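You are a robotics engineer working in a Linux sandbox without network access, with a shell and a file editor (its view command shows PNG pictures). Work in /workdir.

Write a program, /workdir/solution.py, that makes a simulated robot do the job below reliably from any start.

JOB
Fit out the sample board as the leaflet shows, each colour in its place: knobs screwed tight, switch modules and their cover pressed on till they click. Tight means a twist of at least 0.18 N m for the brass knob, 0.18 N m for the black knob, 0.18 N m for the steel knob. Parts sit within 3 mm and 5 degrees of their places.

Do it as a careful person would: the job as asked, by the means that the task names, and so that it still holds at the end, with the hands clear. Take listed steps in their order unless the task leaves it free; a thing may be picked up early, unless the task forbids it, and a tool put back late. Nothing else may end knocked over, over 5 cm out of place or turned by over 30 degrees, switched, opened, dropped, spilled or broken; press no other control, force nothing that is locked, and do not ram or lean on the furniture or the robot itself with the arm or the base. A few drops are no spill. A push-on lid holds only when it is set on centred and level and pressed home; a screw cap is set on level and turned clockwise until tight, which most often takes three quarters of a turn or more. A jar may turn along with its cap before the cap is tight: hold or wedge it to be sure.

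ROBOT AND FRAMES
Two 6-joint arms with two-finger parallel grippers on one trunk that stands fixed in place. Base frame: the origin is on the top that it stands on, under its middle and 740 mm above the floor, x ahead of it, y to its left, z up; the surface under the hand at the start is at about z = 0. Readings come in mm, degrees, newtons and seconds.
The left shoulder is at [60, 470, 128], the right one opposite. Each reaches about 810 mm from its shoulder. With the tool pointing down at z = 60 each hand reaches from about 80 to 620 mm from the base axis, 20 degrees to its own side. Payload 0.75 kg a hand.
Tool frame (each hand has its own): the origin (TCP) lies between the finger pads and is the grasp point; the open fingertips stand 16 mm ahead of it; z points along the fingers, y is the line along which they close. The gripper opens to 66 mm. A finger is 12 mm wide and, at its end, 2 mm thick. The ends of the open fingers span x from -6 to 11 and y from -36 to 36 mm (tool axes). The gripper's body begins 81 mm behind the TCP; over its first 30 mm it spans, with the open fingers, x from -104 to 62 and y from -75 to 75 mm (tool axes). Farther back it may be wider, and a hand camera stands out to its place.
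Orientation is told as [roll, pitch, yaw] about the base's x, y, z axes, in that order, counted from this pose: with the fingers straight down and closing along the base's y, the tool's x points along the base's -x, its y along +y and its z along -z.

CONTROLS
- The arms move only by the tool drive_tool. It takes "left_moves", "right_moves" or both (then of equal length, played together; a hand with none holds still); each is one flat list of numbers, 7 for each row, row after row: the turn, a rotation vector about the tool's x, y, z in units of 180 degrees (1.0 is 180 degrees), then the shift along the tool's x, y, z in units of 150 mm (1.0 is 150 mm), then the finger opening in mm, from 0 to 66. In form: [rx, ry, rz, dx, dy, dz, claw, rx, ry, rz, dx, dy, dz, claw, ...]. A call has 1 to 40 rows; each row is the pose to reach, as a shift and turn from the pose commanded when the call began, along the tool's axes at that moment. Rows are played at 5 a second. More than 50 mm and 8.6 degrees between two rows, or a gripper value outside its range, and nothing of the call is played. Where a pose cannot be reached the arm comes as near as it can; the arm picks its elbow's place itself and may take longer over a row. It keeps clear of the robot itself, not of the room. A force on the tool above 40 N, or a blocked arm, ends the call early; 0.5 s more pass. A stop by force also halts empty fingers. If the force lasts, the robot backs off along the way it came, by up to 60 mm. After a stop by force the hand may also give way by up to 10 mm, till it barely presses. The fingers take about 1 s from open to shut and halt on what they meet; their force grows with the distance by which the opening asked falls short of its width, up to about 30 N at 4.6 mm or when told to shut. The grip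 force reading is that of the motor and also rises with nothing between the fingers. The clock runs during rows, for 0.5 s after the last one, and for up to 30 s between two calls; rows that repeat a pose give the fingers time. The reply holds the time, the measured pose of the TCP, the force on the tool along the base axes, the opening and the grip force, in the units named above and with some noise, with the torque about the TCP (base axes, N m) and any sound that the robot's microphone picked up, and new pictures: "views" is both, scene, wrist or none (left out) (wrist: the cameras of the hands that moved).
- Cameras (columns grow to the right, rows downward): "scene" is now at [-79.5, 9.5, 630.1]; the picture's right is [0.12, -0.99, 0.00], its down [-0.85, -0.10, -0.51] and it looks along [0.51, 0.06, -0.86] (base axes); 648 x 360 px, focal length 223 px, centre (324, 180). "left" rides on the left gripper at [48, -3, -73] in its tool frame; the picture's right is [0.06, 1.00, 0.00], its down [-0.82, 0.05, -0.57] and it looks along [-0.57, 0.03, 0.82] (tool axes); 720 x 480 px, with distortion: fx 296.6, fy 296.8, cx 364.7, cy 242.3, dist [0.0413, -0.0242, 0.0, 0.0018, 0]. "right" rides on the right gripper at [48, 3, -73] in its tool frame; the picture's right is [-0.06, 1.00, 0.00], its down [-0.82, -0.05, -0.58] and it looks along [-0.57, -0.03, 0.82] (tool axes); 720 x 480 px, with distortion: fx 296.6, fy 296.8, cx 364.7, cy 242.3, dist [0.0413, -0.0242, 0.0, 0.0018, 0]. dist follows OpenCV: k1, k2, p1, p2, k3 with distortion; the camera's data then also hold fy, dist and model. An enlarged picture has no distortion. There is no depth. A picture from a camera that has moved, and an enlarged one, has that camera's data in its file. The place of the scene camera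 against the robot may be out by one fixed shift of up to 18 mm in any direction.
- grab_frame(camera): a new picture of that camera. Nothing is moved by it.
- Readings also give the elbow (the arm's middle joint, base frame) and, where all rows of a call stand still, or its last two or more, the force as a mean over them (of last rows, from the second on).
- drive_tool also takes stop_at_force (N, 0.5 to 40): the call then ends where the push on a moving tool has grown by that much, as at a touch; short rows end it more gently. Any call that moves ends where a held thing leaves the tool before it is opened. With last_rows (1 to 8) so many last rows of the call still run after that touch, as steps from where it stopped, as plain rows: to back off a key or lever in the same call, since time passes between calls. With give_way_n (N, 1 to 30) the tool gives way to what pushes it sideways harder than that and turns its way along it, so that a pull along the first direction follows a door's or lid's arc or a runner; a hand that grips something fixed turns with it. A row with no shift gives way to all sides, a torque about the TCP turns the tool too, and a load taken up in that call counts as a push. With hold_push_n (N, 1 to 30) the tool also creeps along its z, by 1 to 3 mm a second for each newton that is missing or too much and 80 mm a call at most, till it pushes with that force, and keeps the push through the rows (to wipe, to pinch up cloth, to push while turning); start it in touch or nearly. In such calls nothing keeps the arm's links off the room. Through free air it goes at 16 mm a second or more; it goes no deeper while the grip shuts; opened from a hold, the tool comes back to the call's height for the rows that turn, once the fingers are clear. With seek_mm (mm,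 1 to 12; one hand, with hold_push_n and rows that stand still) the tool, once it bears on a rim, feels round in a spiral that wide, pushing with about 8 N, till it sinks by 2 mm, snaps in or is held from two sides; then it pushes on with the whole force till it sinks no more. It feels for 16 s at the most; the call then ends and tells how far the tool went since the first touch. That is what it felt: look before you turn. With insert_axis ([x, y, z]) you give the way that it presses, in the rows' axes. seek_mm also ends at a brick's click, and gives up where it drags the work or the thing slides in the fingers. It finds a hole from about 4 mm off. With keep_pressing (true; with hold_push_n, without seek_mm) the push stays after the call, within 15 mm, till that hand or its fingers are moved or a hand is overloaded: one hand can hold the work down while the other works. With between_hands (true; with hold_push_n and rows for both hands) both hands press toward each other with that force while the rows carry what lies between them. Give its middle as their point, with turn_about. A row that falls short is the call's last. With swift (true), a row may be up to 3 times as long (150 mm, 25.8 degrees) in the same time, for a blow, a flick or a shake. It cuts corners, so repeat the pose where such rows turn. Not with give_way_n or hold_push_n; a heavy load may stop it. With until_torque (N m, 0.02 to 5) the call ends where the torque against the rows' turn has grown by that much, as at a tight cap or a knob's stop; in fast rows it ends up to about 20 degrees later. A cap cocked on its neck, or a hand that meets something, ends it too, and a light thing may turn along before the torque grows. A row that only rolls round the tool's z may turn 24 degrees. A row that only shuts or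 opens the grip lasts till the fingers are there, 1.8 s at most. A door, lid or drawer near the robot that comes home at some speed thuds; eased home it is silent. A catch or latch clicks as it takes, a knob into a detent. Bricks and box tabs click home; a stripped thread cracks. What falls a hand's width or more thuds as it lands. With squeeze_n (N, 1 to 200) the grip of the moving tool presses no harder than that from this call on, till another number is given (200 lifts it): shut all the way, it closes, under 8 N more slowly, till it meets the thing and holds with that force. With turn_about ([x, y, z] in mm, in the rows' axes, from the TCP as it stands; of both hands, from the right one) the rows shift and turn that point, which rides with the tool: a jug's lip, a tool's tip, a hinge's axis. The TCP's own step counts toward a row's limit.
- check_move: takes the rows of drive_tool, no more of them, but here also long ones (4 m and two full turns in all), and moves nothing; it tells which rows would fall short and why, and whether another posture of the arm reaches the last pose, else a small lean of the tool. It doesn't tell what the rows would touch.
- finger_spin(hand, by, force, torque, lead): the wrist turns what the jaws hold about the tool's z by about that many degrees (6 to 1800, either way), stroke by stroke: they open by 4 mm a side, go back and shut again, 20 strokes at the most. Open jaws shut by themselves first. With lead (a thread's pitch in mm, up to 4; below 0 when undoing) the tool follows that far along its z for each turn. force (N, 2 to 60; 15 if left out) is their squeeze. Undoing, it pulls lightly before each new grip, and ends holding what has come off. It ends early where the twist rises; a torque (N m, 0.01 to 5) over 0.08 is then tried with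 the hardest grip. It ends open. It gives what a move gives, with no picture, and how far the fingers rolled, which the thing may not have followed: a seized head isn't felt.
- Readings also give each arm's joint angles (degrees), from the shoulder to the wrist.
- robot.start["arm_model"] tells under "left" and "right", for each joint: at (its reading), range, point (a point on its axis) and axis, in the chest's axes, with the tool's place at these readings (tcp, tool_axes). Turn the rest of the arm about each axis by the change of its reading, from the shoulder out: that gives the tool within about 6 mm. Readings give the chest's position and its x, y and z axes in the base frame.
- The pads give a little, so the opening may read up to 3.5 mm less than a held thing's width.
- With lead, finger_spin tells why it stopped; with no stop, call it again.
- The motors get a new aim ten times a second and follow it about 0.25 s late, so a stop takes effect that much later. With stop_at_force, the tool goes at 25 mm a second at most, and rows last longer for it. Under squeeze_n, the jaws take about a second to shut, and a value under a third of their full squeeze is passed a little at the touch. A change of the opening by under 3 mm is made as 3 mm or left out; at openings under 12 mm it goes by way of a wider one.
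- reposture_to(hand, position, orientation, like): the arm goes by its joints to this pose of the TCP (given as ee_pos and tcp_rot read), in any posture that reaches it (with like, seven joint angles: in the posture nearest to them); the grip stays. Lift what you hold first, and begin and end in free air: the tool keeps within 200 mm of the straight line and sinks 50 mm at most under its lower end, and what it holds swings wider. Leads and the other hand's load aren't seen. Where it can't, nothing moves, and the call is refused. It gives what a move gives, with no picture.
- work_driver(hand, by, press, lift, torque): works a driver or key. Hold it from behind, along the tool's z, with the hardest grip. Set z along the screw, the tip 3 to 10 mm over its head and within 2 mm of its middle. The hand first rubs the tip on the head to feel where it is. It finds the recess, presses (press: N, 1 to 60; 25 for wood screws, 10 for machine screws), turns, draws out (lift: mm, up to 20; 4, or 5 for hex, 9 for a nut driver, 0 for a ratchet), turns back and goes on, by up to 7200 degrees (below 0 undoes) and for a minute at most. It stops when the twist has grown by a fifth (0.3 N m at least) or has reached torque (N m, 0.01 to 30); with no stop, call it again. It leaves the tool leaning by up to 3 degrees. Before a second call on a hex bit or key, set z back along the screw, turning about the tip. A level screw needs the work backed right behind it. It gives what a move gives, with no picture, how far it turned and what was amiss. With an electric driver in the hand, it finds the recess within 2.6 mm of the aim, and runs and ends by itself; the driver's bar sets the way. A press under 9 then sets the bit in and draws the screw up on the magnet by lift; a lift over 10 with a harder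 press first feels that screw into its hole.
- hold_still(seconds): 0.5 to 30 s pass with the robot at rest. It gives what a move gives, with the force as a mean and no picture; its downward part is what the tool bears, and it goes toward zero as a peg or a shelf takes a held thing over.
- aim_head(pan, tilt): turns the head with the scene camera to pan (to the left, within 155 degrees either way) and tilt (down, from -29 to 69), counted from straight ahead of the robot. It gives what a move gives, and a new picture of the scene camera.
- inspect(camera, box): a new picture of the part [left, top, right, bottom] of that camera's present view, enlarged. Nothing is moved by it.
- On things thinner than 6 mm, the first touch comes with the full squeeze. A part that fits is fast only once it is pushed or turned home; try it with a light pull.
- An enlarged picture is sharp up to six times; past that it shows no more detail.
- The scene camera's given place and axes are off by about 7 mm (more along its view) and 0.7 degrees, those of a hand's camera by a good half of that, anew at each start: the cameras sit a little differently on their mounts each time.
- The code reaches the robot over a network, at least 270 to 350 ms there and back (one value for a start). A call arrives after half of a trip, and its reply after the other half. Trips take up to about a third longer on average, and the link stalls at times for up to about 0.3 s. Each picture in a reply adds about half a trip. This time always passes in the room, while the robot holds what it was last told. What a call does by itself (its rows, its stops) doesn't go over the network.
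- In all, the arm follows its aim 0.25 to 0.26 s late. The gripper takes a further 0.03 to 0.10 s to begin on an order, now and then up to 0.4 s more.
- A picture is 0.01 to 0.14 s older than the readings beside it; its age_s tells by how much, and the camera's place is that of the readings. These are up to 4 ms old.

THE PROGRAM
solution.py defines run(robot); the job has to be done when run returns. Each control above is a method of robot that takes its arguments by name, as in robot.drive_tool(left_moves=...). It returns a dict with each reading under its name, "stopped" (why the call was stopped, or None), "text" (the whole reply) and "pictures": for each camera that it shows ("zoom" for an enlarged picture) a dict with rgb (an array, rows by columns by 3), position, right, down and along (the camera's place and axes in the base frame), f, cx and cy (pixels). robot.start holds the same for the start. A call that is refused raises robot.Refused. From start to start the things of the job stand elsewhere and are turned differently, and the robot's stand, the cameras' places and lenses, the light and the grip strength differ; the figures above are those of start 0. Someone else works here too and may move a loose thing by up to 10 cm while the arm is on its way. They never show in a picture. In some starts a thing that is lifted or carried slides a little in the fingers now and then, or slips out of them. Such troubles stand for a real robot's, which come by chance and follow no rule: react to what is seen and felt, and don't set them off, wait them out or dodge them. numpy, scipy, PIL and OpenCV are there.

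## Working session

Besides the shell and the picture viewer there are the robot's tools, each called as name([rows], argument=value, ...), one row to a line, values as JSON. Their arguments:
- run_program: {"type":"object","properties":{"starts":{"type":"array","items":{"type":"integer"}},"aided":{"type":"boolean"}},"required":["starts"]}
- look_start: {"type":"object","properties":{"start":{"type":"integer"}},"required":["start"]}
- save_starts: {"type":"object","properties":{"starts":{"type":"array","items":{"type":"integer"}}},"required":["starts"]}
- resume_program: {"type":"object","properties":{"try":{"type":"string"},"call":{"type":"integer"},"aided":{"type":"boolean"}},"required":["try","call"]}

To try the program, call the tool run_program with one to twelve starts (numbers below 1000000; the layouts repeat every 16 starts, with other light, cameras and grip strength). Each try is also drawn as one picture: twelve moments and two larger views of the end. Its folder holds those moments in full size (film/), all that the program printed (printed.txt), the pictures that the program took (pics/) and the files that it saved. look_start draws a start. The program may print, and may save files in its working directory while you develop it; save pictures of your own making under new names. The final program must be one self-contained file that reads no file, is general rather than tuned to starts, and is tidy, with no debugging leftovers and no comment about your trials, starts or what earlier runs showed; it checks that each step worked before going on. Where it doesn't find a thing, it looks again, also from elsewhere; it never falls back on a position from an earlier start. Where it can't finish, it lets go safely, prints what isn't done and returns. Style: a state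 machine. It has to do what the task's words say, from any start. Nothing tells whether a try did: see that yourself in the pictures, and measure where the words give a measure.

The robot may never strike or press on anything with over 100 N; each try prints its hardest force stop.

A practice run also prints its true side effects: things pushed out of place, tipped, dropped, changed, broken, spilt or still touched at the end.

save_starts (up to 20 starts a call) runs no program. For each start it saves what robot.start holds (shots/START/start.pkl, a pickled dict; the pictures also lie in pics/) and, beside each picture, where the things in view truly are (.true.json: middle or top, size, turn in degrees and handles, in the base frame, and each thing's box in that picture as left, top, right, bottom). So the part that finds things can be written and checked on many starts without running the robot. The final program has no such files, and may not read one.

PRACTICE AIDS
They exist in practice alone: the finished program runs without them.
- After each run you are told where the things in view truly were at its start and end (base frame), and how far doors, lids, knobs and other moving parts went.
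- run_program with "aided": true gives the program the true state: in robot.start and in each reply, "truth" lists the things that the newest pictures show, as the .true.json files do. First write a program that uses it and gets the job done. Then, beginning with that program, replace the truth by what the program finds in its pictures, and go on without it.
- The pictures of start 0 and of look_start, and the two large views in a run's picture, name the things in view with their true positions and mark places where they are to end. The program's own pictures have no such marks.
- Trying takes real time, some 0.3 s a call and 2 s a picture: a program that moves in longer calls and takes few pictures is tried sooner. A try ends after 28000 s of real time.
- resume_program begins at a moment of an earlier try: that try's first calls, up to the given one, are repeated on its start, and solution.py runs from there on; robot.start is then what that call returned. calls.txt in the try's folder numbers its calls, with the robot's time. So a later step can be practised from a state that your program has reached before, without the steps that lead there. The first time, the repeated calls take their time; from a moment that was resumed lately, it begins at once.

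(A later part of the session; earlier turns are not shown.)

```bash
cd /workdir && sed -n 1400,1900p solution.py
```

```text
        for before, turn in zip(rows[:, :3], rows[1:, :3]):
            if np.linalg.norm(turn - before) > 1:  # Else a turn of over 180 degrees would go the other way round.
                turn -= 2 * unit(turn)
        return "robot's body" not in self.send("check_move", rows)["text"]


# ---------------------------------------------------------------------------------------------
# Choosing grasps
# ---------------------------------------------------------------------------------------------

HOVER = 45.0
MOST_LEAN = 42.0
TABLE_BLOCK = Block(shift(300, 0, -100), (3000, 3000, 100))
POLE_BLOCKS = [Block(shift(*POLE), (108, 108, 12)), Block(shift(*POLE), (76, 76, 60)),
               Block(shift(*POLE) @ turn_y(-9), (50, 50, 600))]
BASE_BLOCKS = [Block(planar(*shoulder, 0, yaw), size) for shoulder in SHOULDERS.values() for yaw in (0, 45, 90, 135)
               for size in ((215, 89, 20), (140, 58, 105))]


def upright_grip(shape):
    """The hand's pose in a part's frame when it holds the part from straight above."""
    return shift(z=shape.height - shape.grip_depth + FINGERTIP) @ FLIP


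class Grasp:
    """A way to take a part. grip is the hand's pose in the part's frame; hold is that once the pads align it."""

    def __init__(self, arm, shape, spin, lean, aside, spare):
        self.arm, self.spin, self.lean = arm, spin, lean
        self.width = shape.size[0 if spin % 180 else 1]
        self.opening = min(self.width + spare, WIDE_OPEN)
        pads = shift(z=shape.height - shape.grip_depth + 5)
        place, pitch = turn_z(spin) @ shift(*aside) @ pads, turn_y(lean[1]) @ inverse(pads) @ upright_grip(shape)
        self.grip, self.hold = place @ turn_x(lean[0]) @ pitch, place @ pitch

    def hand(self, pose, back=0.0):
        return pose @ self.grip @ shift(z=-back)

    def rests(self, shape, spot):
        """Poses in which it can leave the part on a spot: upright if it can, else a quarter turn nearer to that."""
        steep = max(0.0, abs(self.lean[1]) - MOST_LEAN)
        if steep > 13 and spot[2, 3] > 0:
            return []
        turns, steep = ((0, 180, 90, 270), steep) if steep <= 13 else (range(0, 360, 60), max(90.0, steep + 12))
        pose = turn_y(-math.copysign(steep, self.lean[1])) @ turn_z(-self.spin) @ inverse(shape.middle)
        return [spot @ planar(0, 0, -carry(pose, shape.hull)[:, 2].min(), turn) @ pose for turn in turns]


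def awkwardness(arm, hands, opening, blocks):
    """How tight or strained a straight approach is; None if it cannot be done."""
    path = [arm.solve(hand) for hand in hands]
    if any(joints is None for joints in path) or np.ptp([joints[5] for joints in path]) > 90:
        return None
    near = [block for block in blocks if block.distance(hands[0][:3, 3]) < 330]
    gaps = arm.gaps(path, near + [TABLE_BLOCK], opening)
    fingers, body = gaps[:-1, 0].min(initial=99), gaps[:, 1].min()
    if fingers < 0.5 or body < 6 or gaps[-1, 0] < 1:
        return None
    stretch = max(0.0, 42 - min(joints[2] for joints in path))
    wound = max(0.0, abs(path[0][5]) - 150)
    strained = max(0.0, 9 - min(arm.wrist_room(joints) for joints in path))
    return 3 * max(0.0, 7 - fingers) + 0.7 * max(0.0, 30 - body) + 0.5 * stretch + 0.4 * wound + 0.5 * strained ** 2


def leans_for(shape, pose):
    """The rolls and pitches against a part with which a hand may take it to a stopover."""
    if tilt_of(pose) > TOPPLED:
        return [(0, side * pitch) for side in (-1, 1) for pitch in (30, 38, 46, 54, 70, 90, 128, 136, 144)]
    rolls = {KNOB: (0,), COVER: (-4, 0, 4), MODULE: (-16, -8, 0, 8, 16)}.get(shape, (-8, 0, 8))
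    return [(roll, pitch) for roll in rolls for pitch in range(-30, 31, 10) if roll or pitch]


def ranked_grasps(arm, shape, pose, blocks, leans):
    """The grasps that an arm can make on a part, with their costs, the best first."""
    spins = range(0, 360, 20 if shape is KNOB else 90 if shape in (STONE, MODULE) else 180)
    variants = [(0, (0, 0, 0), 16), (6, (0, 0, 0), 9), (10, (0, 0, 3), 12), (14, (0, 0, -3), 12)]
    variants += [(16, (side * shape.size[0] / 5, 0, 0), 12) for side in (-1, 1) if shape is not KNOB]
    found = []
    for spin in spins:
        for lean in leans:
            for penalty, aside, spare in variants:
                grasp = Grasp(arm, shape, spin, lean, aside, spare)
                hand = grasp.hand(pose)
                if (grasp.opening < grasp.width + 8 or tilt_of(hand @ FLIP) > MOST_LEAN + 8 or arm.solve(hand) is None
                        or abs(hand[2, 1]) > (0.65 if tilt_of(pose) < TOPPLED else 0.3)):
                    break
                cost = awkwardness(arm, [grasp.hand(pose, back) for back in (0, 15, HOVER)], grasp.opening, blocks)
                if cost is not None:
                    heading = abs(wrap(yaw_of(hand @ FLIP)))
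                    found.append((cost + penalty + 1.5 * abs(lean[0]) + 0.4 * abs(lean[1]) + heading / 60, grasp))
                    if cost < 6:
                        break
    return sorted(found, key=lambda pair: pair[0])


# ---------------------------------------------------------------------------------------------
# The workshop
# ---------------------------------------------------------------------------------------------

PARK = (300.0, 520.0, 280.0)
PROUD = {KNOB: 4.5, MODULE: 1.0, COVER: 1.0}


class Workshop:
    """What is known of the table, and the ways to look at it."""

    def __init__(self, robot):
        self.link = Link(robot)
        self.arms = [Arm(self.link, side) for side in ("left", "right")]
        self.parts = parts_in_order()
        self.board = self.leaflet = self.scene_error = self.table = self.table_before = None

    def blocks(self, without=None):
        """Everything that a hand has to keep clear of."""
        fittings = [Block(self.board @ shift(DOOR_ROW + HOLE_X, y, BOARD_TOP), (7, 7, STUD_TOP - BOARD_TOP))
                    for y in COLUMNS[:3]] + [Block(self.board @ shift(DOOR_ROW, COLUMNS[3]), (94, 46, FRAME_TOP))]
        parts = [Block(self.pose_of(part), part.shape.size) for part in self.parts
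                 if part is not without and (part.placed or part.pose is not None)]
        return [board_block(self.board), *fittings, *parts, *leaflet_blocks(self.leaflet), *POLE_BLOCKS, *BASE_BLOCKS]

    def other(self, arm):
        return self.arms[arm is self.arms[0]]

    def pose_of(self, part):
        return self.board @ part.place if part.placed else part.pose

    def board_edges(self, board, without=None):
        """The edges of the board and of the parts in it, and the blocks that hide some of them."""
        placed = [part for part in self.parts if part.placed and part is not without]
        tops = [part.shape.edges.only(part.shape.edges.point[:, 2] > part.shape.height - 0.5).moved(part.place, 0.4)
                for part in placed if part.shape is not KNOB]
        blocks = [block for part in placed for block in solid_blocks(part.shape, board @ part.place, -3.2)]
        blocks += [Block(part.pose, part.shape.size) for part in self.parts
                   if not part.placed and part.pose is not None and part is not without]
        return Edges.join([BOARD_EDGES] + tops), blocks

    # The scene camera

    def scene_view(self, picture):
        return View(picture, (np.eye(4) if self.scene_error is None else self.scene_error) @ camera_pose(picture))

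    def zoom(self, overview, point, share):
        """An enlarged view about a point; share tells its half width as a share of the focal length."""
        size = np.array(overview.rgb.shape[1::-1])
        half = np.minimum(share * overview.focal[0] / size[0], 0.5) * size
        middle = np.clip(overview.pixels(np.array(point, float)), half, size - half)
        box = [int(value) for value in (*(middle - half), *(middle + half))]
        return self.scene_view(self.link.call("inspect", camera="scene", box=box)["pictures"]["zoom"])

    def scene_views(self):
        """An overview and six enlarged tiles of the table."""
        overview = self.scene_view(self.link.call("grab_frame", camera="scene")["pictures"]["scene"])
        return [overview] + [self.zoom(overview, (x, y, 10), share)
                             for x, share in ((560, 0.40), (330, 0.48), (90, 0.56)) for y in (310, -310)]

    def board_blocks(self):
        return [board_block(self.board)] + [Block(self.pose_of(part), part.shape.size)
                                            for part in self.parts if part.placed]

    def survey_board(self, views):
        """Finds the board. The first time, that also tells how the scene camera is off."""
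        edges, _ = self.board_edges(np.eye(4))
        first = self.scene_error is None
        sigma = [30, 30, 12, 1, 1, 4] if first else [30, 30, 0.5, 0.1, 0.1, 4]
        if self.board is not None:
            fit = refine(views[1:], edges, self.board, self.board, sigma, (4, 3, 2, 1.5))
            change = offset(fit.pose, self.board)
            if fit.support > 0.6 and np.linalg.norm(change[:2]) < 3.5 and abs(change[5]) < 1:
                return
        fit = find_board(TableMap(views), edges, sigma)
        if fit.support < 0.45:
            raise Setback("the board is not to be seen")
        self.board = levelled(fit.pose, 0)
        if first:
            self.scene_error = self.board @ inverse(fit.pose)
            for view in views:
                view.pose = self.scene_error @ view.pose

    def survey(self):
        """Parks both arms and finds the board, the leaflet and the parts that stand on the table."""
        for arm in self.arms:
            self.park(arm)
        views = self.scene_views()
        self.survey_board(views)
        self.leaflet = find_leaflet(views, self.leaflet)
        self.table, masks = TableMap(views), self.board_blocks()
        loose = [part for part in self.parts if not part.placed]
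        found = sight_parts(self.table, loose, masks, masks[:1] + leaflet_blocks(self.leaflet))
        for part in loose:
            if part.pose is not None:
                part.last_seen = part.pose
            part.pose = found[part].pose if part in found and not part.astray else None

    def explained(self):
        return leaflet_blocks(self.leaflet) + [Block(part.pose, part.shape.size) for part in self.parts
                                               if not part.placed and part.pose is not None]

    # The hand cameras

    def fit_mounts(self):
        for arm in self.arms:
            pictures, openings = [], []
            for opening in (26.0, WIDE_OPEN):
                arm.grip(opening, 6)
                pictures.append(arm.picture())
                openings.append(arm.opening)
            mount, support = fit_mount(pictures, openings, arm.nominal_mount)
            if support < 0.5:
                raise Setback(f"the {arm.side} fingers are not to be made out")
            arm.mount = mount

    def lookout(self, arm, pose):
        """Joint values for a hand that looks down from a pose, or from nearer its shoulder; None if there are none."""
        for _ in range(9):
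            joints = arm.solve(pose)
            if (joints is not None and joints[2] > 40 and arm.gaps([joints], self.blocks(), WIDE_OPEN).min() > 25
                    and arm.accepts([pose])):
                return joints
            pose = shift(*(-20 * unit(pose[:2, 3] - arm.shoulder[:2]))) @ pose
        return None

    def calibration_poses(self, arm):
        """Poses from which a hand sees much of the board, from different sides and distances."""
        toward = unit(self.board[:2, 3] - arm.shoulder[:2])
        heading = math.degrees(math.atan2(toward[1], toward[0]))
        spots = [(-70, 70, 170, 0), (-70, 0, 100, 25), (-80, 130, 95, -25), (30, 130, 105, -85), (50, 90, 125, -125)]
        poses = [self.board @ planar(x, arm.sign * y, z, arm.sign * yaw) @ FLIP for x, y, z, yaw in spots]
        poses.append(planar(*(arm.shoulder[:2] + 270 * toward), 150, heading) @ turn_y(-12) @ FLIP)
        return [joints for joints in (self.lookout(arm, pose) for pose in poses) if joints is not None]

    def views_of(self, arm, spot, attempt):
        """Looks at a spot from several sides with one hand's camera, and from other sides at each attempt."""
        toward, views = spot[:2] - arm.shoulder[:2], []
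        heading = math.degrees(math.atan2(toward[1], toward[0])) + wrap(55 * (attempt - 1), 135)
        self.park(self.other(arm))
        arm.claw = WIDE_OPEN
        for turn, height in ((-60, 75), (0, 110), (60, 75), (130, 90), (-130, 90)):
            joints = self.lookout(arm, planar(*spot[:2], spot[2] + height, heading + turn) @ shift(-15) @ FLIP)
            if joints is not None:
                arm.travel(joints, self.blocks() + [Block(shift(*spot[:2]), (90, 90, spot[2] + 25))])
                views.append(arm.look())
            if len(views) == 3:
                break
        return views

    def calibrate(self):
        """Learns, from views of the board, how each hand's true pose differs from its readings."""
        shots, board = [], self.board
        for arm in self.arms:
            for joints in self.calibration_poses(arm):
                arm.travel(joints, self.blocks())
                view, known = arm.look(), sum(shot[0] is arm for shot in shots)
                if known:
                    moves, blur = grid(span(18, 2), span(18, 2), span(10, 5), span(3, 1.5)), 4
                else:
                    moves, blur = grid(span(48, 4), span(48, 4), span(24, 8), span(9, 3)), 7
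                sigma = np.repeat([15, 3] if known else [30, 6], 3)
                fit = locate(view, BOARD_EDGES, board, sigma, moves, blur, keep=3 if known else 8)
                if fit.support > 0.7 and fit.count > 80:
                    shots.append((arm, arm.joints, inverse(fit.pose) @ arm.hand))
                    board = self.fit_errors(shots)
            if sum(shot[0] is arm for shot in shots) < 3:
                raise Setback(f"the {arm.side} hand does not see the board well enough")
            self.park(arm)
        change = board @ inverse(self.board)
        self.board, self.scene_error = board, change @ self.scene_error
        self.leaflet = None if self.leaflet is None else change @ self.leaflet
        for part in self.parts:
            part.pose = None if part.pose is None else change @ part.pose

    def fit_errors(self, shots):
        """Fits the board's place and each arm's errors to hand poses that were measured against the board."""
        usual = np.r_[[3.0] * 6, 1.5, 1.5, 1.5, 0.15, 0.15, 0.15, 0.7, 0.4, 1.0, 0.25, 0.25, 0.25]

        def residuals(values):
            board, errors = self.board @ planar(values[0], values[1], 0, values[2]), []
            for index, arm in enumerate(self.arms):
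                arm.set_errors(values[3 + 18 * index:21 + 18 * index])
            for arm, joints, hand in shots:
                ahead = shift(z=hand[2, 3] - BOARD_TOP)
                errors.append(offset(arm.hand_at(joints) @ ahead, board @ hand @ ahead) / [.6, .6, .6, .15, .15, .15])
            return np.r_[np.concatenate(errors), values / np.r_[12, 12, 0.7, usual, usual]]

        values = least_squares(residuals, np.zeros(39), loss="soft_l1", f_scale=2.0).x
        residuals(values)
        return self.board @ planar(values[0], values[1], 0, values[2])

    def park(self, arm):
        if not arm.parked:
            joints = arm.unchain(shift(PARK[0], arm.sign * PARK[1], PARK[2]) @ FLIP)
            if self.board is None:
                arm.reposture(joints)
            else:
                arm.travel(joints, self.blocks())
            arm.parked = True

    def hiding(self, part, pose):
        """The things near a pose that may hide some of a part that lies there."""
        low = carry(pose, part.shape.hull)[:, 2].min()
        return [block for block in self.blocks(part) if block.distance(pose[:3, 3]) < 120
                and block.pose[2, 3] + block.half[2] > low + 8]

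    def see_part(self, view, part, reach):
        """Fits a part that lies within reach of where it is thought to."""
        shape, pose, near = part.shape, part.pose, self.hiding(part, part.pose)
        about = shift(*(pose @ shape.middle)[:3, 3])
        edges, level = part.edges_at(pose).moved(inverse(about) @ pose), tilt_of(pose) < 2.5
        moves = grid(span(reach, 1.5), span(reach, 1.5), [0], [0] if shape is KNOB else span(15, 3))
        sigma = [10, 10, 1.0, 0.4, 0.4, 10] if level else [10, 10, 1.5, 2, 2, 10]
        if shape is KNOB and not level:  # One view says little about the way that its axis points.
            sigma[3:] = [0.5, 0.5, 0.5]
        fit = locate(view, edges, about, sigma, moves, 3.5, near)
        fit.pose = fit.pose @ inverse(about) @ pose
        return fit

    def see_held(self, view, arm):
        """Updates where the part sits between the fingers; tells if it could be made out."""
        part, prior = arm.load, arm.hand @ arm.held
        edges = part.edges if tilt_of(arm.held @ FLIP) < 35 else part.wire
        fit = fit_held(View(view.picture, view.pose), edges, arm.hand, prior, edges is not KNOB_OUTLINE)
        if fit.support > 0.45:
            arm.held = inverse(arm.hand) @ fit.pose
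        return fit.support > 0.45

    def see_board(self, view, arm, prior, about, without=None):
        """The board's pose as this arm would have it near the point about (in the board's frame)."""
        edges, blocks = self.board_edges(prior, without)
        if arm.load is not None:
            blocks += solid_blocks(arm.load.shape, arm.hand @ arm.held, 2.0)
        edges, start = edges.moved(inverse(about)), prior @ about
        edges = edges.only(np.linalg.norm(edges.point[:, :2], axis=1) < 220)
        edges = edges.only(np.bincount(edges.group, view.visible(edges.moved(start), blocks))[edges.group] >= 8)
        sigma = [1.0, 1.0, 1.0, 0.2, 0.2, 0.3]
        fit = refine([view], edges, start, start, sigma, (4, 3, 2, 1.5), blocks)
        if fit.support < 0.6 and view.visible(edges.moved(start), blocks).sum() > 40:
            sigma = [5, 5, 2, 0.3, 0.3, 1.5]
            fit = locate(view, edges, start, sigma, grid(span(8, 1), span(8, 1), span(3, 3), span(1, 1)), 3.0, blocks)
            if fit.support < 0.55 or fit.spread(sigma)[:2].max() > 0.6:
                raise Setback("the board is not where it was")
        self.board = levelled(fit.pose @ inverse(about), 0)
        return fit.pose @ inverse(about)

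    def in_place(self, part):
        """Whether the pose in which a part was found is that of its place."""
        error = offset(part.pose, self.board @ part.place)
        square = part.shape is KNOB or (abs(wrap(error[5], part.shape.period)) < 4 and tilt_of(part.pose) < 3)
        return (square and math.hypot(*error[:2]) < 3 and abs(error[2]) < 2.2 + 1.3 * PROUD.get(part.shape, 0)
                and tilt_of(part.pose) < 10)

    def sits(self, view, part, board):
        """Whether a picture shows a part in its place; one that is not yet fastened stands a little proud."""
        proud = 0.0 if part.fastened else PROUD.get(part.shape, 0.0)
        expected, shape = board @ part.place @ shift(z=proud), part.shape
        edges = part.edges.only(part.edges.point[:, 2] > shape.height / 2)
        blocks = [Block(board @ other.place, other.shape.size - 2) for other in self.parts
                  if other.placed and other is not part and other.shape is not COVER]
        fit = refine([view], edges, expected, expected, [0.7, 0.7, 1 + proud / 2, 0.7, 0.7, 1], (5, 3, 2, 1.5), blocks)
        error = untwist(inverse(expected) @ fit.pose)
        if shape is KNOB:  # Its size says little about its distance, and it cannot be lower than its seat.
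            ray = carry(inverse(expected), view.eye) - shape.height * UP
            error[:3] -= ray * (error[:3] @ (ray * [1, 1, 0.1])) / (ray @ (ray * [1, 1, 0.1]))
            error[2] = max(error[2], error[2] / 2)
        return (fit.support > (0.45 if shape is KNOB else 0.6) and math.hypot(*error[:2]) < 2.2
                and abs(error[2]) < 2.2 + proud and np.abs(error[3:]).max() < 3)


ENTRY = {STONE: BOARD_TOP, DOOR: STUD_TOP, KNOB: STUD_TOP, MODULE: FRAME_TOP, COVER: FRAME_TOP + 5}
STRAIGHT = [(0, 0)]
DRAGS = (45.0, 90.0)


def by_cost(ways):
    return sorted(ways, key=lambda way: way[0])


class Planner(Workshop):
    """Works out which hand takes a part, how, and where it rests the part if it needs a new grasp."""

    def place_cost(self, arm, part, spin):
        """How awkward it is for an arm to put a part in its place, gripped at the given spin."""
        grip = self.board @ part.place @ turn_z(spin) @ upright_grip(part.shape)
        hands = [shift(z=height) @ grip for height in (0, ENTRY[part.shape] + 10 - part.place[2, 3])]
        blocks = leaflet_blocks(self.leaflet) + POLE_BLOCKS
        cost = awkwardness(arm, hands, min(part.shape.size[1] + 12, WIDE_OPEN), blocks)
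        if cost is None:
            return None
        cost += 3 * max(0.0, 35 - arm.solve(hands[1])[2])
        return cost + (abs(arm.solve(grip)[5] + 50) / 20 if part.shape is KNOB else 10 if spin else 0)

    def arm_for_place(self, part, *arms):
        """The arm and the spin of its hand that suit a part's place best."""
        spins = range(-180, 180, 30) if part.shape is KNOB else (0, 180)
        ways = [(self.place_cost(arm, part, spin), arm, spin) for arm in arms or self.arms for spin in spins]
        ways = [way for way in ways if way[0] is not None]
        if not ways:
            raise Setback(f"the place of the {part.name} is out of reach")
        return by_cost(ways)[0][1:]

    def ways_to_place(self, part, pose):
        """Grasps with which an arm can take a part from pose straight to its place."""
        ways = []
        for arm in self.arms:
            costs = {spin: self.place_cost(arm, part, spin) for spin in (0, 180)}
            if any(cost is not None for cost in costs.values()):
                for cost, grasp in ranked_grasps(arm, part.shape, pose, self.blocks(part), STRAIGHT):
                    more = costs[grasp.spin if part.shape is DOOR else 0]
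                    if more is not None and not (part.shape is MODULE and grasp.spin % 180):
                        ways.append((cost + more, grasp, None))
        return by_cost(ways)

    def stopovers(self, part):
        """Level spots where a part can rest for a new grasp, as (cost, pose)."""
        blocks, radius = self.blocks(part), math.hypot(*part.shape.size[:2]) / 2
        spots = []
        if part.shape is STONE:
            spots += [(2.0, self.board @ shift(-12, (a + b) / 2, BOARD_TOP)) for a, b in zip(COLUMNS, COLUMNS[1:])]
        elif part.shape is not COVER:
            spots += [(0.0, self.pose_of(stone) @ shift(z=STONE.height)) for stone in self.parts[:4] if stone.placed]
        places = grid(np.arange(120, 520, 20.0), np.arange(-400, 401, 20.0), [8.0])
        room = np.min([block.distance(places) for block in blocks], 0) - radius
        for aim in ([150, 0], [330, -300], [330, 300]):
            cost = np.linalg.norm(places[:, :2] - aim, axis=1) / 40 + np.maximum(0, 35 - room) / 2 + 1e3 * (room < 14)
            spots += [(3 + cost[i], planar(*places[i, :2], 0, yaw_of(self.board))) for i in np.argsort(cost)[:2]
                      if cost[i] < 1e3]
        return spots

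    def onward_cost(self, part, pose):
        """How awkward the next grasp on a part that is left in some pose will be; None if there is none."""
        if tilt_of(pose) < TOPPLED:
            ways = self.ways_to_place(part, levelled(pose, pose[2, 3]))
        else:
            leans = [(0, side * (tilt_of(pose) - 36)) for side in (-1, 1)]
            ways = by_cost([(cost + 60,) for arm in self.arms
                            for cost, _ in ranked_grasps(arm, part.shape, pose, self.blocks(part), leans)])
        return ways[0][0] if ways else None

    def ways_to_rest(self, part, grasp, hold, spot):
        """The poses in which a part that is held so can be left on a spot, with their costs."""
        ways, blocks = [], self.blocks(part)
        for down in grasp.rests(part.shape, spot):
            cost = awkwardness(grasp.arm, [shift(z=height) @ down @ hold for height in (0, 25)], grasp.opening, blocks)
            if cost is not None:
                ways.append((cost + 0.3 * tilt_of(down) + abs(wrap(yaw_of(down @ hold @ FLIP))) / 90, down))
        return by_cost(ways)

    def ways_by_stopover(self, part):
        """Grasps that bring a part to a spot where it can be taken anew, with the pose in which it is left there."""
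        blocks, spots, ways = self.blocks(part), self.stopovers(part), []
        for arm in self.arms:
            firsts = ranked_grasps(arm, part.shape, part.pose, blocks, STRAIGHT)[:4]
            if not firsts or firsts[0][0] > 15:
                firsts += ranked_grasps(arm, part.shape, part.pose, blocks, leans_for(part.shape, part.pose))[:8]
            for base_cost, spot in spots:
                base_cost += 20 + np.linalg.norm(spot[:2, 3] - part.pose[:2, 3]) / 150
                rests = by_cost([(base_cost + cost + more, grasp, down) for cost, grasp in firsts
                                 for more, down in self.ways_to_rest(part, grasp, grasp.hold, spot)])
                for cost, grasp, down in rests[:6 if tilt_of(part.pose) > TOPPLED else 2]:
                    onward = self.onward_cost(part, down)
                    if onward is not None:
                        ways.append((cost + onward, grasp, down))
        return by_cost(ways)

    def spots_for_load(self, grasp):
        """The poses in which an arm can leave what it holds, the nearest first."""
        arm, ways = grasp.arm, []
        for base_cost, spot in self.stopovers(arm.load):
            for cost, down in self.ways_to_rest(arm.load, grasp, inverse(arm.held), spot):
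                move = offset(down, arm.hand @ arm.held)
                ways.append((base_cost + cost + np.linalg.norm(move[:3]) / 50 + abs(move[5]) / 30, down))
        return [down for _, down in by_cost(ways)]

    def drag_steps(self, part):
        """The moves over the table that bring a part into the open and hit nothing, with their costs."""
        blocks, hull, steps = self.blocks(part), carry(part.pose, part.shape.hull), []
        for heading, length in grid(range(0, 360, 30), DRAGS):
            step = length * turn_z(heading)[:3, 0]
            rooms = np.array([[block.distance(hull + share * step).min() for block in blocks]
                              for share in (0, 10 / length, 0.4, 0.7, 1)])
            if (rooms >= np.minimum(rooms[0] - 0.3, 5)).all():
                onward = self.onward_cost(part, shift(*0.8 * step) @ part.pose)
                room = min(rooms[-1].min(), 40) + 4 * min(rooms[1].min(), 5)
                steps.append((length / 9 - room + (100 if onward is None else onward / 3), step))
        return by_cost(steps)

    def ways_to_drag(self, part):
        """Ways to draw a part along by the shut fingertips on its top, as (cost, arm, hand, step)."""
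        blocks, solids, ways = self.blocks(part), solid_blocks(part.shape, part.pose, 0.0), []
        middles = np.array([solid.pose[:3, 3] for solid in solids])
        depths = np.min([solid.entry(middles + 200 * UP, middles, 0.0) for solid in solids], 0)
        tops, turns = middles + 200 * np.outer(1 - depths, UP), grid(range(-90, 91, 30), range(-30, 31, 15))
        for (base_cost, step), arm in itertools.product(self.drag_steps(part)[:4], self.arms):
            for top, (yaw, pitch) in itertools.product(tops, turns):
                hand = planar(*top, yaw) @ turn_y(pitch) @ shift(z=FINGERTIP) @ FLIP
                cost = awkwardness(arm, [hand, shift(z=25) @ hand, shift(*step) @ hand], 0.0, blocks)
                if cost is not None:
                    ways.append((base_cost + cost + top[2] + 0.3 * abs(pitch) + abs(yaw) / 30, arm, hand, step))
        return by_cost(ways)


# ---------------------------------------------------------------------------------------------
# The job
```

```bash
cd /workdir && sed -n 1900,2428p solution.py
```

```text
# The job
# ---------------------------------------------------------------------------------------------

TIGHT_TORQUE = 0.18
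MOST_FAILURES = 10
MOST_RESTS = 12


class Job(Planner):
    """The state machine. Each state does one step, checks it, and returns the next state."""

    def __init__(self, robot):
        super().__init__(robot)
        self.part = self.arm = self.grasp = self.stopover = self.local_board = None
        self.calibrated, self.setbacks, self.inspections = False, 0, 0
        self.spin, self.clicks, self.drag = 0, 0, 0.0
        self.leads, self.swept = [], False

    def run(self):
        state = self.prepare
        while state is not None:
            try:
                state = state()
            except (Setback, ValueError) as setback:
                print(f"{state.__name__}: {setback}")
                self.setbacks += 1
                if self.part is not None:
                    self.part.failures += 1
                state = self.recover if self.setbacks < MOST_FAILURES + 4 else self.finish

    # Getting to know the table

    def prepare(self):
        """Moves the arms out of sight, finds the board, and measures how the cameras and arms are off."""
        for arm in self.arms:
            self.park(arm)
        self.link.call("aim_head", pan=0, tilt=58 + 3 * (self.setbacks % 3))
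        self.board = self.scene_error = None
        self.fit_mounts()
        self.survey()
        self.calibrate()
        self.calibrated = True
        return self.look_over

    def look_over(self):
        """Takes stock of the table before the next part."""
        self.survey()
        self.table_before, self.setbacks = self.table, 0
        return self.choose

    def choose(self):
        """Takes up the next part in the leaflet's order and plans how to move it."""
        self.part = part = next((part for part in self.parts if not part.done), None)
        if part is None:
            return self.inspect
        if part.failures >= MOST_FAILURES or part.rests >= MOST_RESTS:
            return self.finish
        if part.placed:
            return self.revisit
        if part.pose is None:
            return self.search
        ways = self.ways_to_place(part, part.pose)
        if not ways or ways[0][0] > 25:
            ways += self.ways_by_stopover(part)
        for _, grasp, stopover in by_cost(ways)[:25]:
            self.park(self.other(grasp.arm))
            if grasp.arm.accepts([grasp.hand(part.pose, back) for back in (HOVER, 20, 0)]):
                self.arm, self.grasp, self.stopover = grasp.arm, grasp, stopover
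                return self.approach
        return self.drag_out

    # Looking for a part that is not where it should be

    def search(self):
        """Lists the spots where the scene camera shows something that may be the part."""
        self.survey()
        part, overview = self.part, self.table.views[0]
        if part.pose is not None:
            return self.choose
        spots = odd_spots(self.table, self.table_before, part, self.board_blocks(), self.explained())[:4]
        self.leads = [(overview.eye, spot, self.zoom(overview, spot, 0.25)) for spot in spots]
        if part.last_seen is not None:
            spot = part.last_seen[:3, 3]
            self.leads.insert(2, (spot + 500 * UP, spot, self.zoom(overview, spot, 0.25)))
        self.swept = False
        return self.examine

    def sweep(self):
        """Looks over the table with the hands' cameras, for what the scene camera cannot see."""
        self.swept = True
        for arm in self.arms:
            self.arm = arm
            self.park(self.other(arm))
            for x, y, yaw in ((400, 330, 0), (330, 150, -20), (220, 200, -90), (220, 300, -160), (250, 450, 60)):
                joints = self.lookout(arm, planar(x, arm.sign * y, 230, arm.sign * yaw) @ FLIP)
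                if joints is not None:
                    arm.travel(joints, self.blocks())
                    table = TableMap([arm.look()])
                    known = self.explained() + self.board_blocks() + POLE_BLOCKS + BASE_BLOCKS
                    spots = odd_spots(table, None, self.part, [], known)
                    self.leads += [(table.views[0].eye, spot, None) for spot in spots[:1]]
        return self.examine

    def examine(self):
        """Has a close look at the next spot where the part may be."""
        part = self.part
        if not self.leads:
            if not self.swept:
                return self.sweep
            part.failures += 3
            raise Setback(f"the {part.name} is not to be found")
        eye, spot, overview = self.leads.pop(0)
        relief = Relief(spot, self.board, self.blocks(part)[1:])
        spot = relief.along_sight(eye, spot, 0.7 * part.shape.height)
        self.arm = min(self.arms, key=lambda arm: np.linalg.norm(arm.shoulder - spot))
        views = self.views_of(self.arm, spot, part.failures) + [view for view in [overview] if view is not None]
        if len(views) < 2:
            return self.examine
        near = self.hiding(part, shift(*spot) @ inverse(part.shape.middle))
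        fit = fit_fallen(views, part, relief, spot, near, self.board @ part.place)
        if fit.support < 0.65 or fit.strength < 0.5:
            return self.examine
        missing = [one for one in self.parts if one.shape is part.shape and one.pose is None and not one.placed]
        part = likeliest(self.table, missing, fit.pose)
        even = np.ptp(relief.at(carry(fit.pose, part.shape.hull))) < 1
        pose = fit.pose
        if part.shape is STONE:  # It is the same either way up.
            pose = min((pose, pose @ shift(z=STONE.height) @ FLIP), key=tilt_of)
        part.pose = levelled(pose, pose[2, 3]) if tilt_of(pose) < (8 if even else 2.5) else pose
        if part.shape is DOOR:
            part.pose = face_hole(views, part.pose)
        part.astray = False
        part.placed = part.examined = self.in_place(part)
        return self.choose if part is self.part else self.examine

    # Taking a part

    def sight_part(self, reach):
        """Finds the part with the hand's camera; tells how far it is from where it was thought to be."""
        part, view = self.part, self.arm.look()
        fit = self.see_part(view, part, reach)
        if fit.support < 0.55:
            part.lose(part.pose)
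            raise Setback(f"the {part.name} is not where it was")
        before, part.pose = part.pose, face_hole([view], fit.pose) if part.shape is DOOR else fit.pose
        change = offset(part.pose, before)
        return np.linalg.norm(change[:2]), np.linalg.norm(change[3:])

    def approach(self):
        """Brings the open hand over the part."""
        arm, part, grasp = self.arm, self.part, self.grasp
        arm.claw = grasp.opening
        arm.travel(arm.need(grasp.hand(part.pose, HOVER)), self.blocks())
        if max(self.sight_part(16)) > 8:
            part.failures += 1
            return self.choose
        arm.move(grasp.hand(part.pose, part.shape.grip_depth + 12))
        self.sight_part(3)
        return self.take

    def take(self):
        """Lowers the fingers beside the part, shuts them and lifts it."""
        arm, part, grasp = self.arm, self.part, self.grasp
        pose, hand, above = part.pose, grasp.hand(part.pose), grasp.hand(part.pose, part.shape.grip_depth + 7)
        part.lose(pose)
        arm.move(above)
        arm.settle(above, 1.5, 1.5, sag=3)
        arm.move(hand, 6)
        if not arm.settle(hand, 1.3, 1.5, 5, sag=1.8) and not arm.settle(hand, 3, 3, 0, sag=3.5):
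            raise Setback(f"the fingers do not get down beside the {part.name}")
        slip = untwist(inverse(arm.hand) @ hand) * [1, 0, 1, 0, 1, 0]
        arm.grip(0, 6)
        if not arm.holds(grasp.width):
            raise Setback(f"the fingers did not shut on the {part.name}")
        arm.load, arm.width, arm.held = part, grasp.width, twist(slip) @ inverse(grasp.hold)
        arm.move(arm.within_reach(shift(z=22) @ arm.hand))
        if self.stopover is not None:
            return self.set_down
        self.sight_load()
        return self.bring

    def drag_out(self):
        """Presses the shut fingertips on a part that cannot be gripped where it lies, and draws it into the open."""
        part = self.part
        for _, arm, hand, step in self.ways_to_drag(part)[:60:3]:
            self.park(self.other(arm))
            if arm.accepts([shift(z=25) @ hand, hand, shift(*step) @ hand]):
                break
        else:
            part.lose(part.pose)
            raise Setback(f"the {part.name} cannot be reached")
        self.arm, arm.claw, pose = arm, 0.0, part.pose
        part.failures += 1
        arm.travel(arm.need(shift(z=25) @ hand), self.blocks())
        self.sight_part(16)
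        hand = shift(*offset(part.pose, pose)[:2]) @ hand
        part.lose(shift(*step) @ part.pose)
        arm.move(shift(z=7) @ hand)
        arm.settle(shift(z=7) @ hand, 1.5, 2.0, sag=3)
        arm.move(hand, 3, push=7.0)
        arm.move(shift(*step) @ shift(z=min(0.0, arm.hand[2, 3] - hand[2, 3])) @ hand, 4, push=7.0)
        arm.relax()
        self.draw_back()
        return self.choose

    def sight_load(self):
        view = self.arm.look()
        if not self.see_held(view, self.arm):
            raise Setback(f"the {self.part.name} is not as it should be between the fingers")
        return view

    def set_down(self):
        """Rests the part on a stopover and lets go of it."""
        arm, part, spot = self.arm, self.part, self.stopover
        arm.travel(arm.need(shift(z=25) @ spot @ inverse(arm.held)), self.blocks())
        view = arm.look()
        sure = self.see_held(view, arm)
        if carry(spot, part.shape.hull)[:, 2].min() > 5:
            about = shift(*(inverse(self.board) @ spot)[:3, 3])
            spot = inverse(self.board) @ spot
            spot = self.see_board(view, arm, self.board, about) @ spot
        down = spot @ inverse(arm.held)
        if sure:
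            arm.move(shift(z=7) @ down)
            arm.settle(shift(z=7) @ down, 2.0, 1.5, sag=3)
        for height in range(0 if sure else 21, -7, -3):
            arm.move(shift(z=height) @ down, 3, push=3.0)
            if arm.hand[2, 3] > down[2, 3] + height + (-1.5 if sure else 2.5):
                break
        pose = arm.hand @ arm.held
        part.rests += 1
        self.let_go()
        if sure and tilt_of(spot) < 5:
            part.pose, part.astray = levelled(pose, self.stopover[2, 3]), False
        else:
            part.lose(pose)
        return self.choose

    def let_go(self):
        """Stops pushing, opens the fingers and draws them back."""
        arm = self.arm
        arm.load = None
        arm.relax()
        arm.grip(arm.opening + 12)
        self.draw_back()

    def draw_back(self):
        arm, start = self.arm, self.arm.hand
        arm.move(arm.within_reach(start @ shift(z=-14)), 5, learn=False, rest=0)
        arm.move(arm.within_reach(start @ shift(z=-HOVER)), learn=not arm.lost_aim)
        arm.restore_aim()

    # Putting it in its place

    def place_at(self, height):
        """A frame straight over the part's place, at some height over the table, turned as the hand is to be."""
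        return self.local_board @ shift(z=height - self.part.place[2, 3]) @ self.part.place @ turn_z(self.spin)

    def over_place(self, height):
        """The hand's pose that holds the part's underside there. The hand will turn a knob, so it has to be upright."""
        held = self.arm.held @ turn_z(self.grasp.spin)
        if self.part.shape is KNOB:
            held = frame(FLIP[:3, :3], held[:3, 3])
        return self.place_at(height) @ inverse(held)

    def over_part(self, back=0.0):
        """The pose of the empty hand at the part in its place."""
        return self.place_at(self.part.place[2, 3] + back) @ upright_grip(self.part.shape)

    def height(self):
        """How high the underside of the held part is over the table."""
        return (inverse(self.local_board) @ self.arm.hand @ self.arm.held)[2, 3]

    def sight_place(self):
        self.local_board = self.see_board(self.sight_load(), self.arm, self.local_board, self.part.place)

    def bring(self):
        """Carries the part to its place and looks at that. A door, which blocks the view, stops short for the look."""
        arm, part = self.arm, self.part
        self.local_board, self.clicks = self.board, self.link.clicks
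        self.spin = self.grasp.spin if part.shape is DOOR else self.arm_for_place(part, arm)[1]
        short = shift(*self.board[:3, 0] * (-30 if part.shape is DOOR else 0))
        arm.travel(arm.need(arm.within_reach(short @ self.over_place(ENTRY[part.shape] + 18))), self.blocks())
        self.sight_place()
        return self.insert

    def line_up(self):
        """Holds the part just over its place, as exactly as the arm can."""
        arm, entry = self.arm, ENTRY[self.part.shape]
        arm.move(self.over_place(entry + 7), 6)
        self.sight_place()
        arm.settle(self.over_place(entry + 4), 0.6, 0.7, 6, sag=2)

    def circle(self, radius, push):
        """Feels round the place's middle while it pushes lightly."""
        arm, hand = self.arm, self.over_place(self.height())
        turns = np.radians(np.arange(0, 406, 45)) if radius else []
        poses = [shift(radius * math.cos(turn), radius * math.sin(turn)) @ hand for turn in turns]
        arm.follow([arm.need(pose) for pose in poses + [hand] for _ in range(2)], push=push)

    def lower(self, floor, good_enough):
        """Lowers the part step by step; where it is held up, circles till it goes on. Tells if it got down.

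        Once the part is in its pocket or on its stud, those know better than the camera where it belongs.
        """
        arm, radii = self.arm, [0.0, 1.2, 2.0, 3.0]
        for _ in range(14):
            before = self.height()
            arm.move(self.over_place(max(floor, before - 6)), 2.0, learn=False)
            while before - 1.5 < self.height() >= good_enough:
                if not radii:
                    return False
                self.circle(radii.pop(0), 5.0)
            if self.height() < good_enough:
                return True
            miss = offset(arm.hand, self.over_place(self.height()))[:2]
            if self.height() < ENTRY[self.part.shape] - 4 and math.hypot(*miss) > 1.5:
                self.local_board = shift(*0.7 * miss) @ self.local_board
        return False

    def insert(self):
        """Lowers the part into its place; a knob goes on its stud and has to catch the thread."""
        part, floor = self.part, self.part.place[2, 3]
        for attempt in range(2 if part.shape is KNOB else 3):
            self.line_up()
            if part.shape is KNOB:
                if tilt_of(self.arm.held @ FLIP) > 4:
                    raise Setback(f"the {part.name} is askew between the fingers")
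                self.lower(floor + 2, STUD_TOP + 0.5)
                self.circle(1.2 * attempt, 4.0)
                part.placed = True
                part.placed = self.thread_catches()
            elif self.lower(floor - 1, floor + 3.0):
                self.circle(0, 6.0)
                part.placed = True
            if part.placed:
                self.let_go()
                return self.check
        raise Setback(f"the {part.name} does not go in")

    def thread_catches(self):
        """Gives the knob its first turn and tries it with a light pull."""
        arm = self.arm
        arm.roll(150 - arm.joints[5], until_torque=0.15)
        self.drag = float(np.clip(arm.resistance, 0.03, 0.09))
        before, hand = self.height(), arm.hand
        for lift in (1.5, 3.0):
            arm.move(shift(z=lift) @ hand, 2.5, learn=False)
            if self.height() - before > 0.6:
                arm.move(shift(z=10) @ hand, 4, learn=False)
                arm.restore_aim()
                return False
            if arm.force[2] < -6:
                break
        return True

    def revisit(self):
        """Brings the empty hand back over a part that is in its place."""
        self.arm, self.spin = self.arm_for_place(self.part)
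        self.local_board = self.board
        self.park(self.other(self.arm))
        self.arm.travel(self.arm.need(self.arm.within_reach(self.over_part(HOVER))), self.blocks())
        return self.check

    def check(self):
        """Looks whether the part sits in its place, and goes on to fasten it if it needs that."""
        arm, part = self.arm, self.part
        if arm.opening < part.shape.size[1] + 8:
            arm.grip(part.shape.size[1] + 14)
        view = arm.look()
        self.local_board = self.see_board(view, arm, self.local_board, part.place, part)
        if not self.sits(view, part, self.local_board) and not part.examined:
            part.lose(self.board @ part.place)
            raise Setback(f"the {part.name} does not sit in its place")
        if part.shape in (STONE, DOOR) or part.fastened:
            part.done = True
            return self.look_over
        return self.screw if part.shape is KNOB else self.press

    # Fastening it

    def reach_knob(self):
        """Has a fresh look at the board and lowers the open fingers beside the knob on its stud."""
        arm, part = self.arm, self.part
        self.spin = self.arm_for_place(part, arm)[1]
        arm.move(arm.within_reach(self.over_part(30)))
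        self.local_board = self.see_board(arm.look(), arm, self.local_board, part.place)
        arm.move(self.over_part(22))
        arm.settle(self.over_part(22), 1.5, 1.5, sag=3)
        arm.move(self.over_part(2), 6)

    def grip_knob(self, wound):
        """Shuts the fingers on the knob on its stud, with the last joint wound to some angle."""
        arm = self.arm
        arm.relax()
        arm.grip(KNOB.size[1] + 13, 1)
        arm.roll(wound - arm.aim[5])
        for _ in range(2):
            self.spin = wrap(self.spin + arm.need(self.over_part(2))[5] - wound)
        hand = self.over_part(2)
        if not arm.settle(hand, 0.7, 1.0, 5, sag=1.8) and not arm.settle(hand, 2.0, 2.5, 3, sag=3.5):
            raise Setback("the fingers do not get down beside the knob")
        arm.grip(0, 2)
        if not arm.holds(KNOB.size[1]):
            raise Setback("the fingers did not shut on the knob")

    def screw(self):
        """Runs the knob down its thread, stroke by stroke, till the twist rises."""
        arm, part = self.arm, self.part
        self.reach_knob()
        for _ in range(12):
            self.grip_knob(-150)
            reply = arm.roll(300, until_torque=0.1)
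            if reply["stopped"] or arm.resistance > self.drag + 0.12:
                self.let_go()
                return self.tighten
            self.drag = (self.drag + arm.resistance) / 2
            if math.hypot(*offset(arm.hand, self.over_part(2))[:2]) > 2.5:  # An off-centre grip can shift the board.
                self.let_go()
                self.reach_knob()
        self.let_go()
        part.lose(self.board @ part.place)
        raise Setback(f"the {part.name} does not get tight")

    def tighten(self):
        """Twists in small steps till the torque is well over what is asked, with a fresh grip where the pads slip."""
        arm, part = self.arm, self.part
        self.reach_knob()
        twists, reached = [], 0.0
        while len(twists) < 36 and reached < 1.45 * TIGHT_TORQUE:
            if len(twists) % 12 == 0:
                self.grip_knob(arm.joints[5])
            arm.roll(1.5, rest=3)
            twists.append(arm.resistance - self.drag)
            reached = sum(sorted(twists)[-2:]) / 2
        self.let_go()
        if reached < 1.2 * TIGHT_TORQUE:
            raise Setback(f"the {part.name} is not tight yet")
        part.fastened = True
        return self.check

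    def press(self):
        """Presses on the part with the fingertips, harder and harder, till it clicks."""
        arm, part = self.arm, self.part
        if self.link.clicks == self.clicks:
            arm.grip(40 if part.shape is COVER else 0, 2)
            top = self.over_part(part.shape.grip_depth)
            above = shift(z=16 if part.shape is COVER else 8) @ top
            arm.move(above)
            arm.settle(above, 1.0, 1.5, sag=2)
            arm.move(shift(z=1) @ top, 2.5, learn=False)
            for push in range(6, 40, 4):
                arm.follow([arm.need(shift(z=arm.hand[2, 3] - top[2, 3]) @ top)] * 2, push=push)
                if self.link.clicks > self.clicks or arm.force[2] > 33:
                    break
            arm.relax()
            self.draw_back()
        if self.link.clicks == self.clicks:
            raise Setback(f"the {part.name} did not click")
        part.fastened = True
        return self.check

    # When something has gone wrong, and at the end

    def recover(self):
        """Gets the hand empty and clear of the work."""
        arm = self.arm
        if not self.calibrated:
            return self.prepare
        if arm is not None and arm.load is not None:
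            part = arm.load
            if not arm.holds(arm.width):
                part.lose(arm.hand @ arm.held)
                arm.load = None
                self.draw_back()
                return self.choose
            if not part.placed:
                rise = max(0.0, 75 - (arm.hand @ arm.held)[2, 3])
                arm.move(arm.within_reach(shift(z=rise) @ arm.hand), 6, learn=False)
                arm.restore_aim()
                spots = self.spots_for_load(self.grasp)
                if spots:
                    self.stopover = spots[3 * (self.setbacks - 1) % len(spots)]
                    return self.set_down
                self.put_down_here()
                return self.choose
        if arm is not None and not arm.parked:
            self.let_go()
        if self.part is not None and self.part.placed:
            self.survey()
        return self.choose

    def inspect(self):
        """Looks whether all parts still sit in their places, and has those seen to that do not."""
        self.inspections += 1
        for part in self.parts if self.inspections < 3 else ():
            view = sharpest(self.table.views, self.pose_of(part)[:3, 3])
            edges, blocks = self.board_edges(self.board, part)
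            board = refine([view], edges, self.board, self.board, [2, 2, 1, 0.2, 0.2, 0.4], (4, 3, 2, 1.5), blocks).pose
            part.done = self.sits(view, part, board)
        return self.finish if all(part.done for part in self.parts) else self.choose

    def finish(self):
        """Leaves the hands empty and clear, and tells how things stand."""
        for arm in self.arms:
            try:
                if arm.load is not None:
                    self.arm = arm
                    self.put_down_here()
                self.park(arm)
            except Setback as setback:
                print(f"finish: {setback}")
        missing = [part.name for part in self.parts if not part.done]
        print("Not done: " + ", ".join(missing) if missing else "The sample board is fitted out.")

    def put_down_here(self):
        """Lowers what the hand holds till something bears it, and lets go."""
        arm = self.arm
        arm.load.lose(arm.hand @ arm.held)
        arm.load, hand = None, arm.hand
        for depth in range(3, int(hand[2, 3] - FINGERTIP), 3):
            arm.move(shift(z=-depth) @ hand, 3, push=3.0)
            if arm.hand[2, 3] > hand[2, 3] - depth + 2.5:
                break
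        self.let_go()


def run(robot):
    Job(robot).run()
```

```bash
cd /workdir && mkdir -p old && cp -r src old/src_030 && cp solution.py old/solution_030.py && md5sum solution.py
```

```text
77f99e668f95194105b1a7b48507b1e1  solution.py
```

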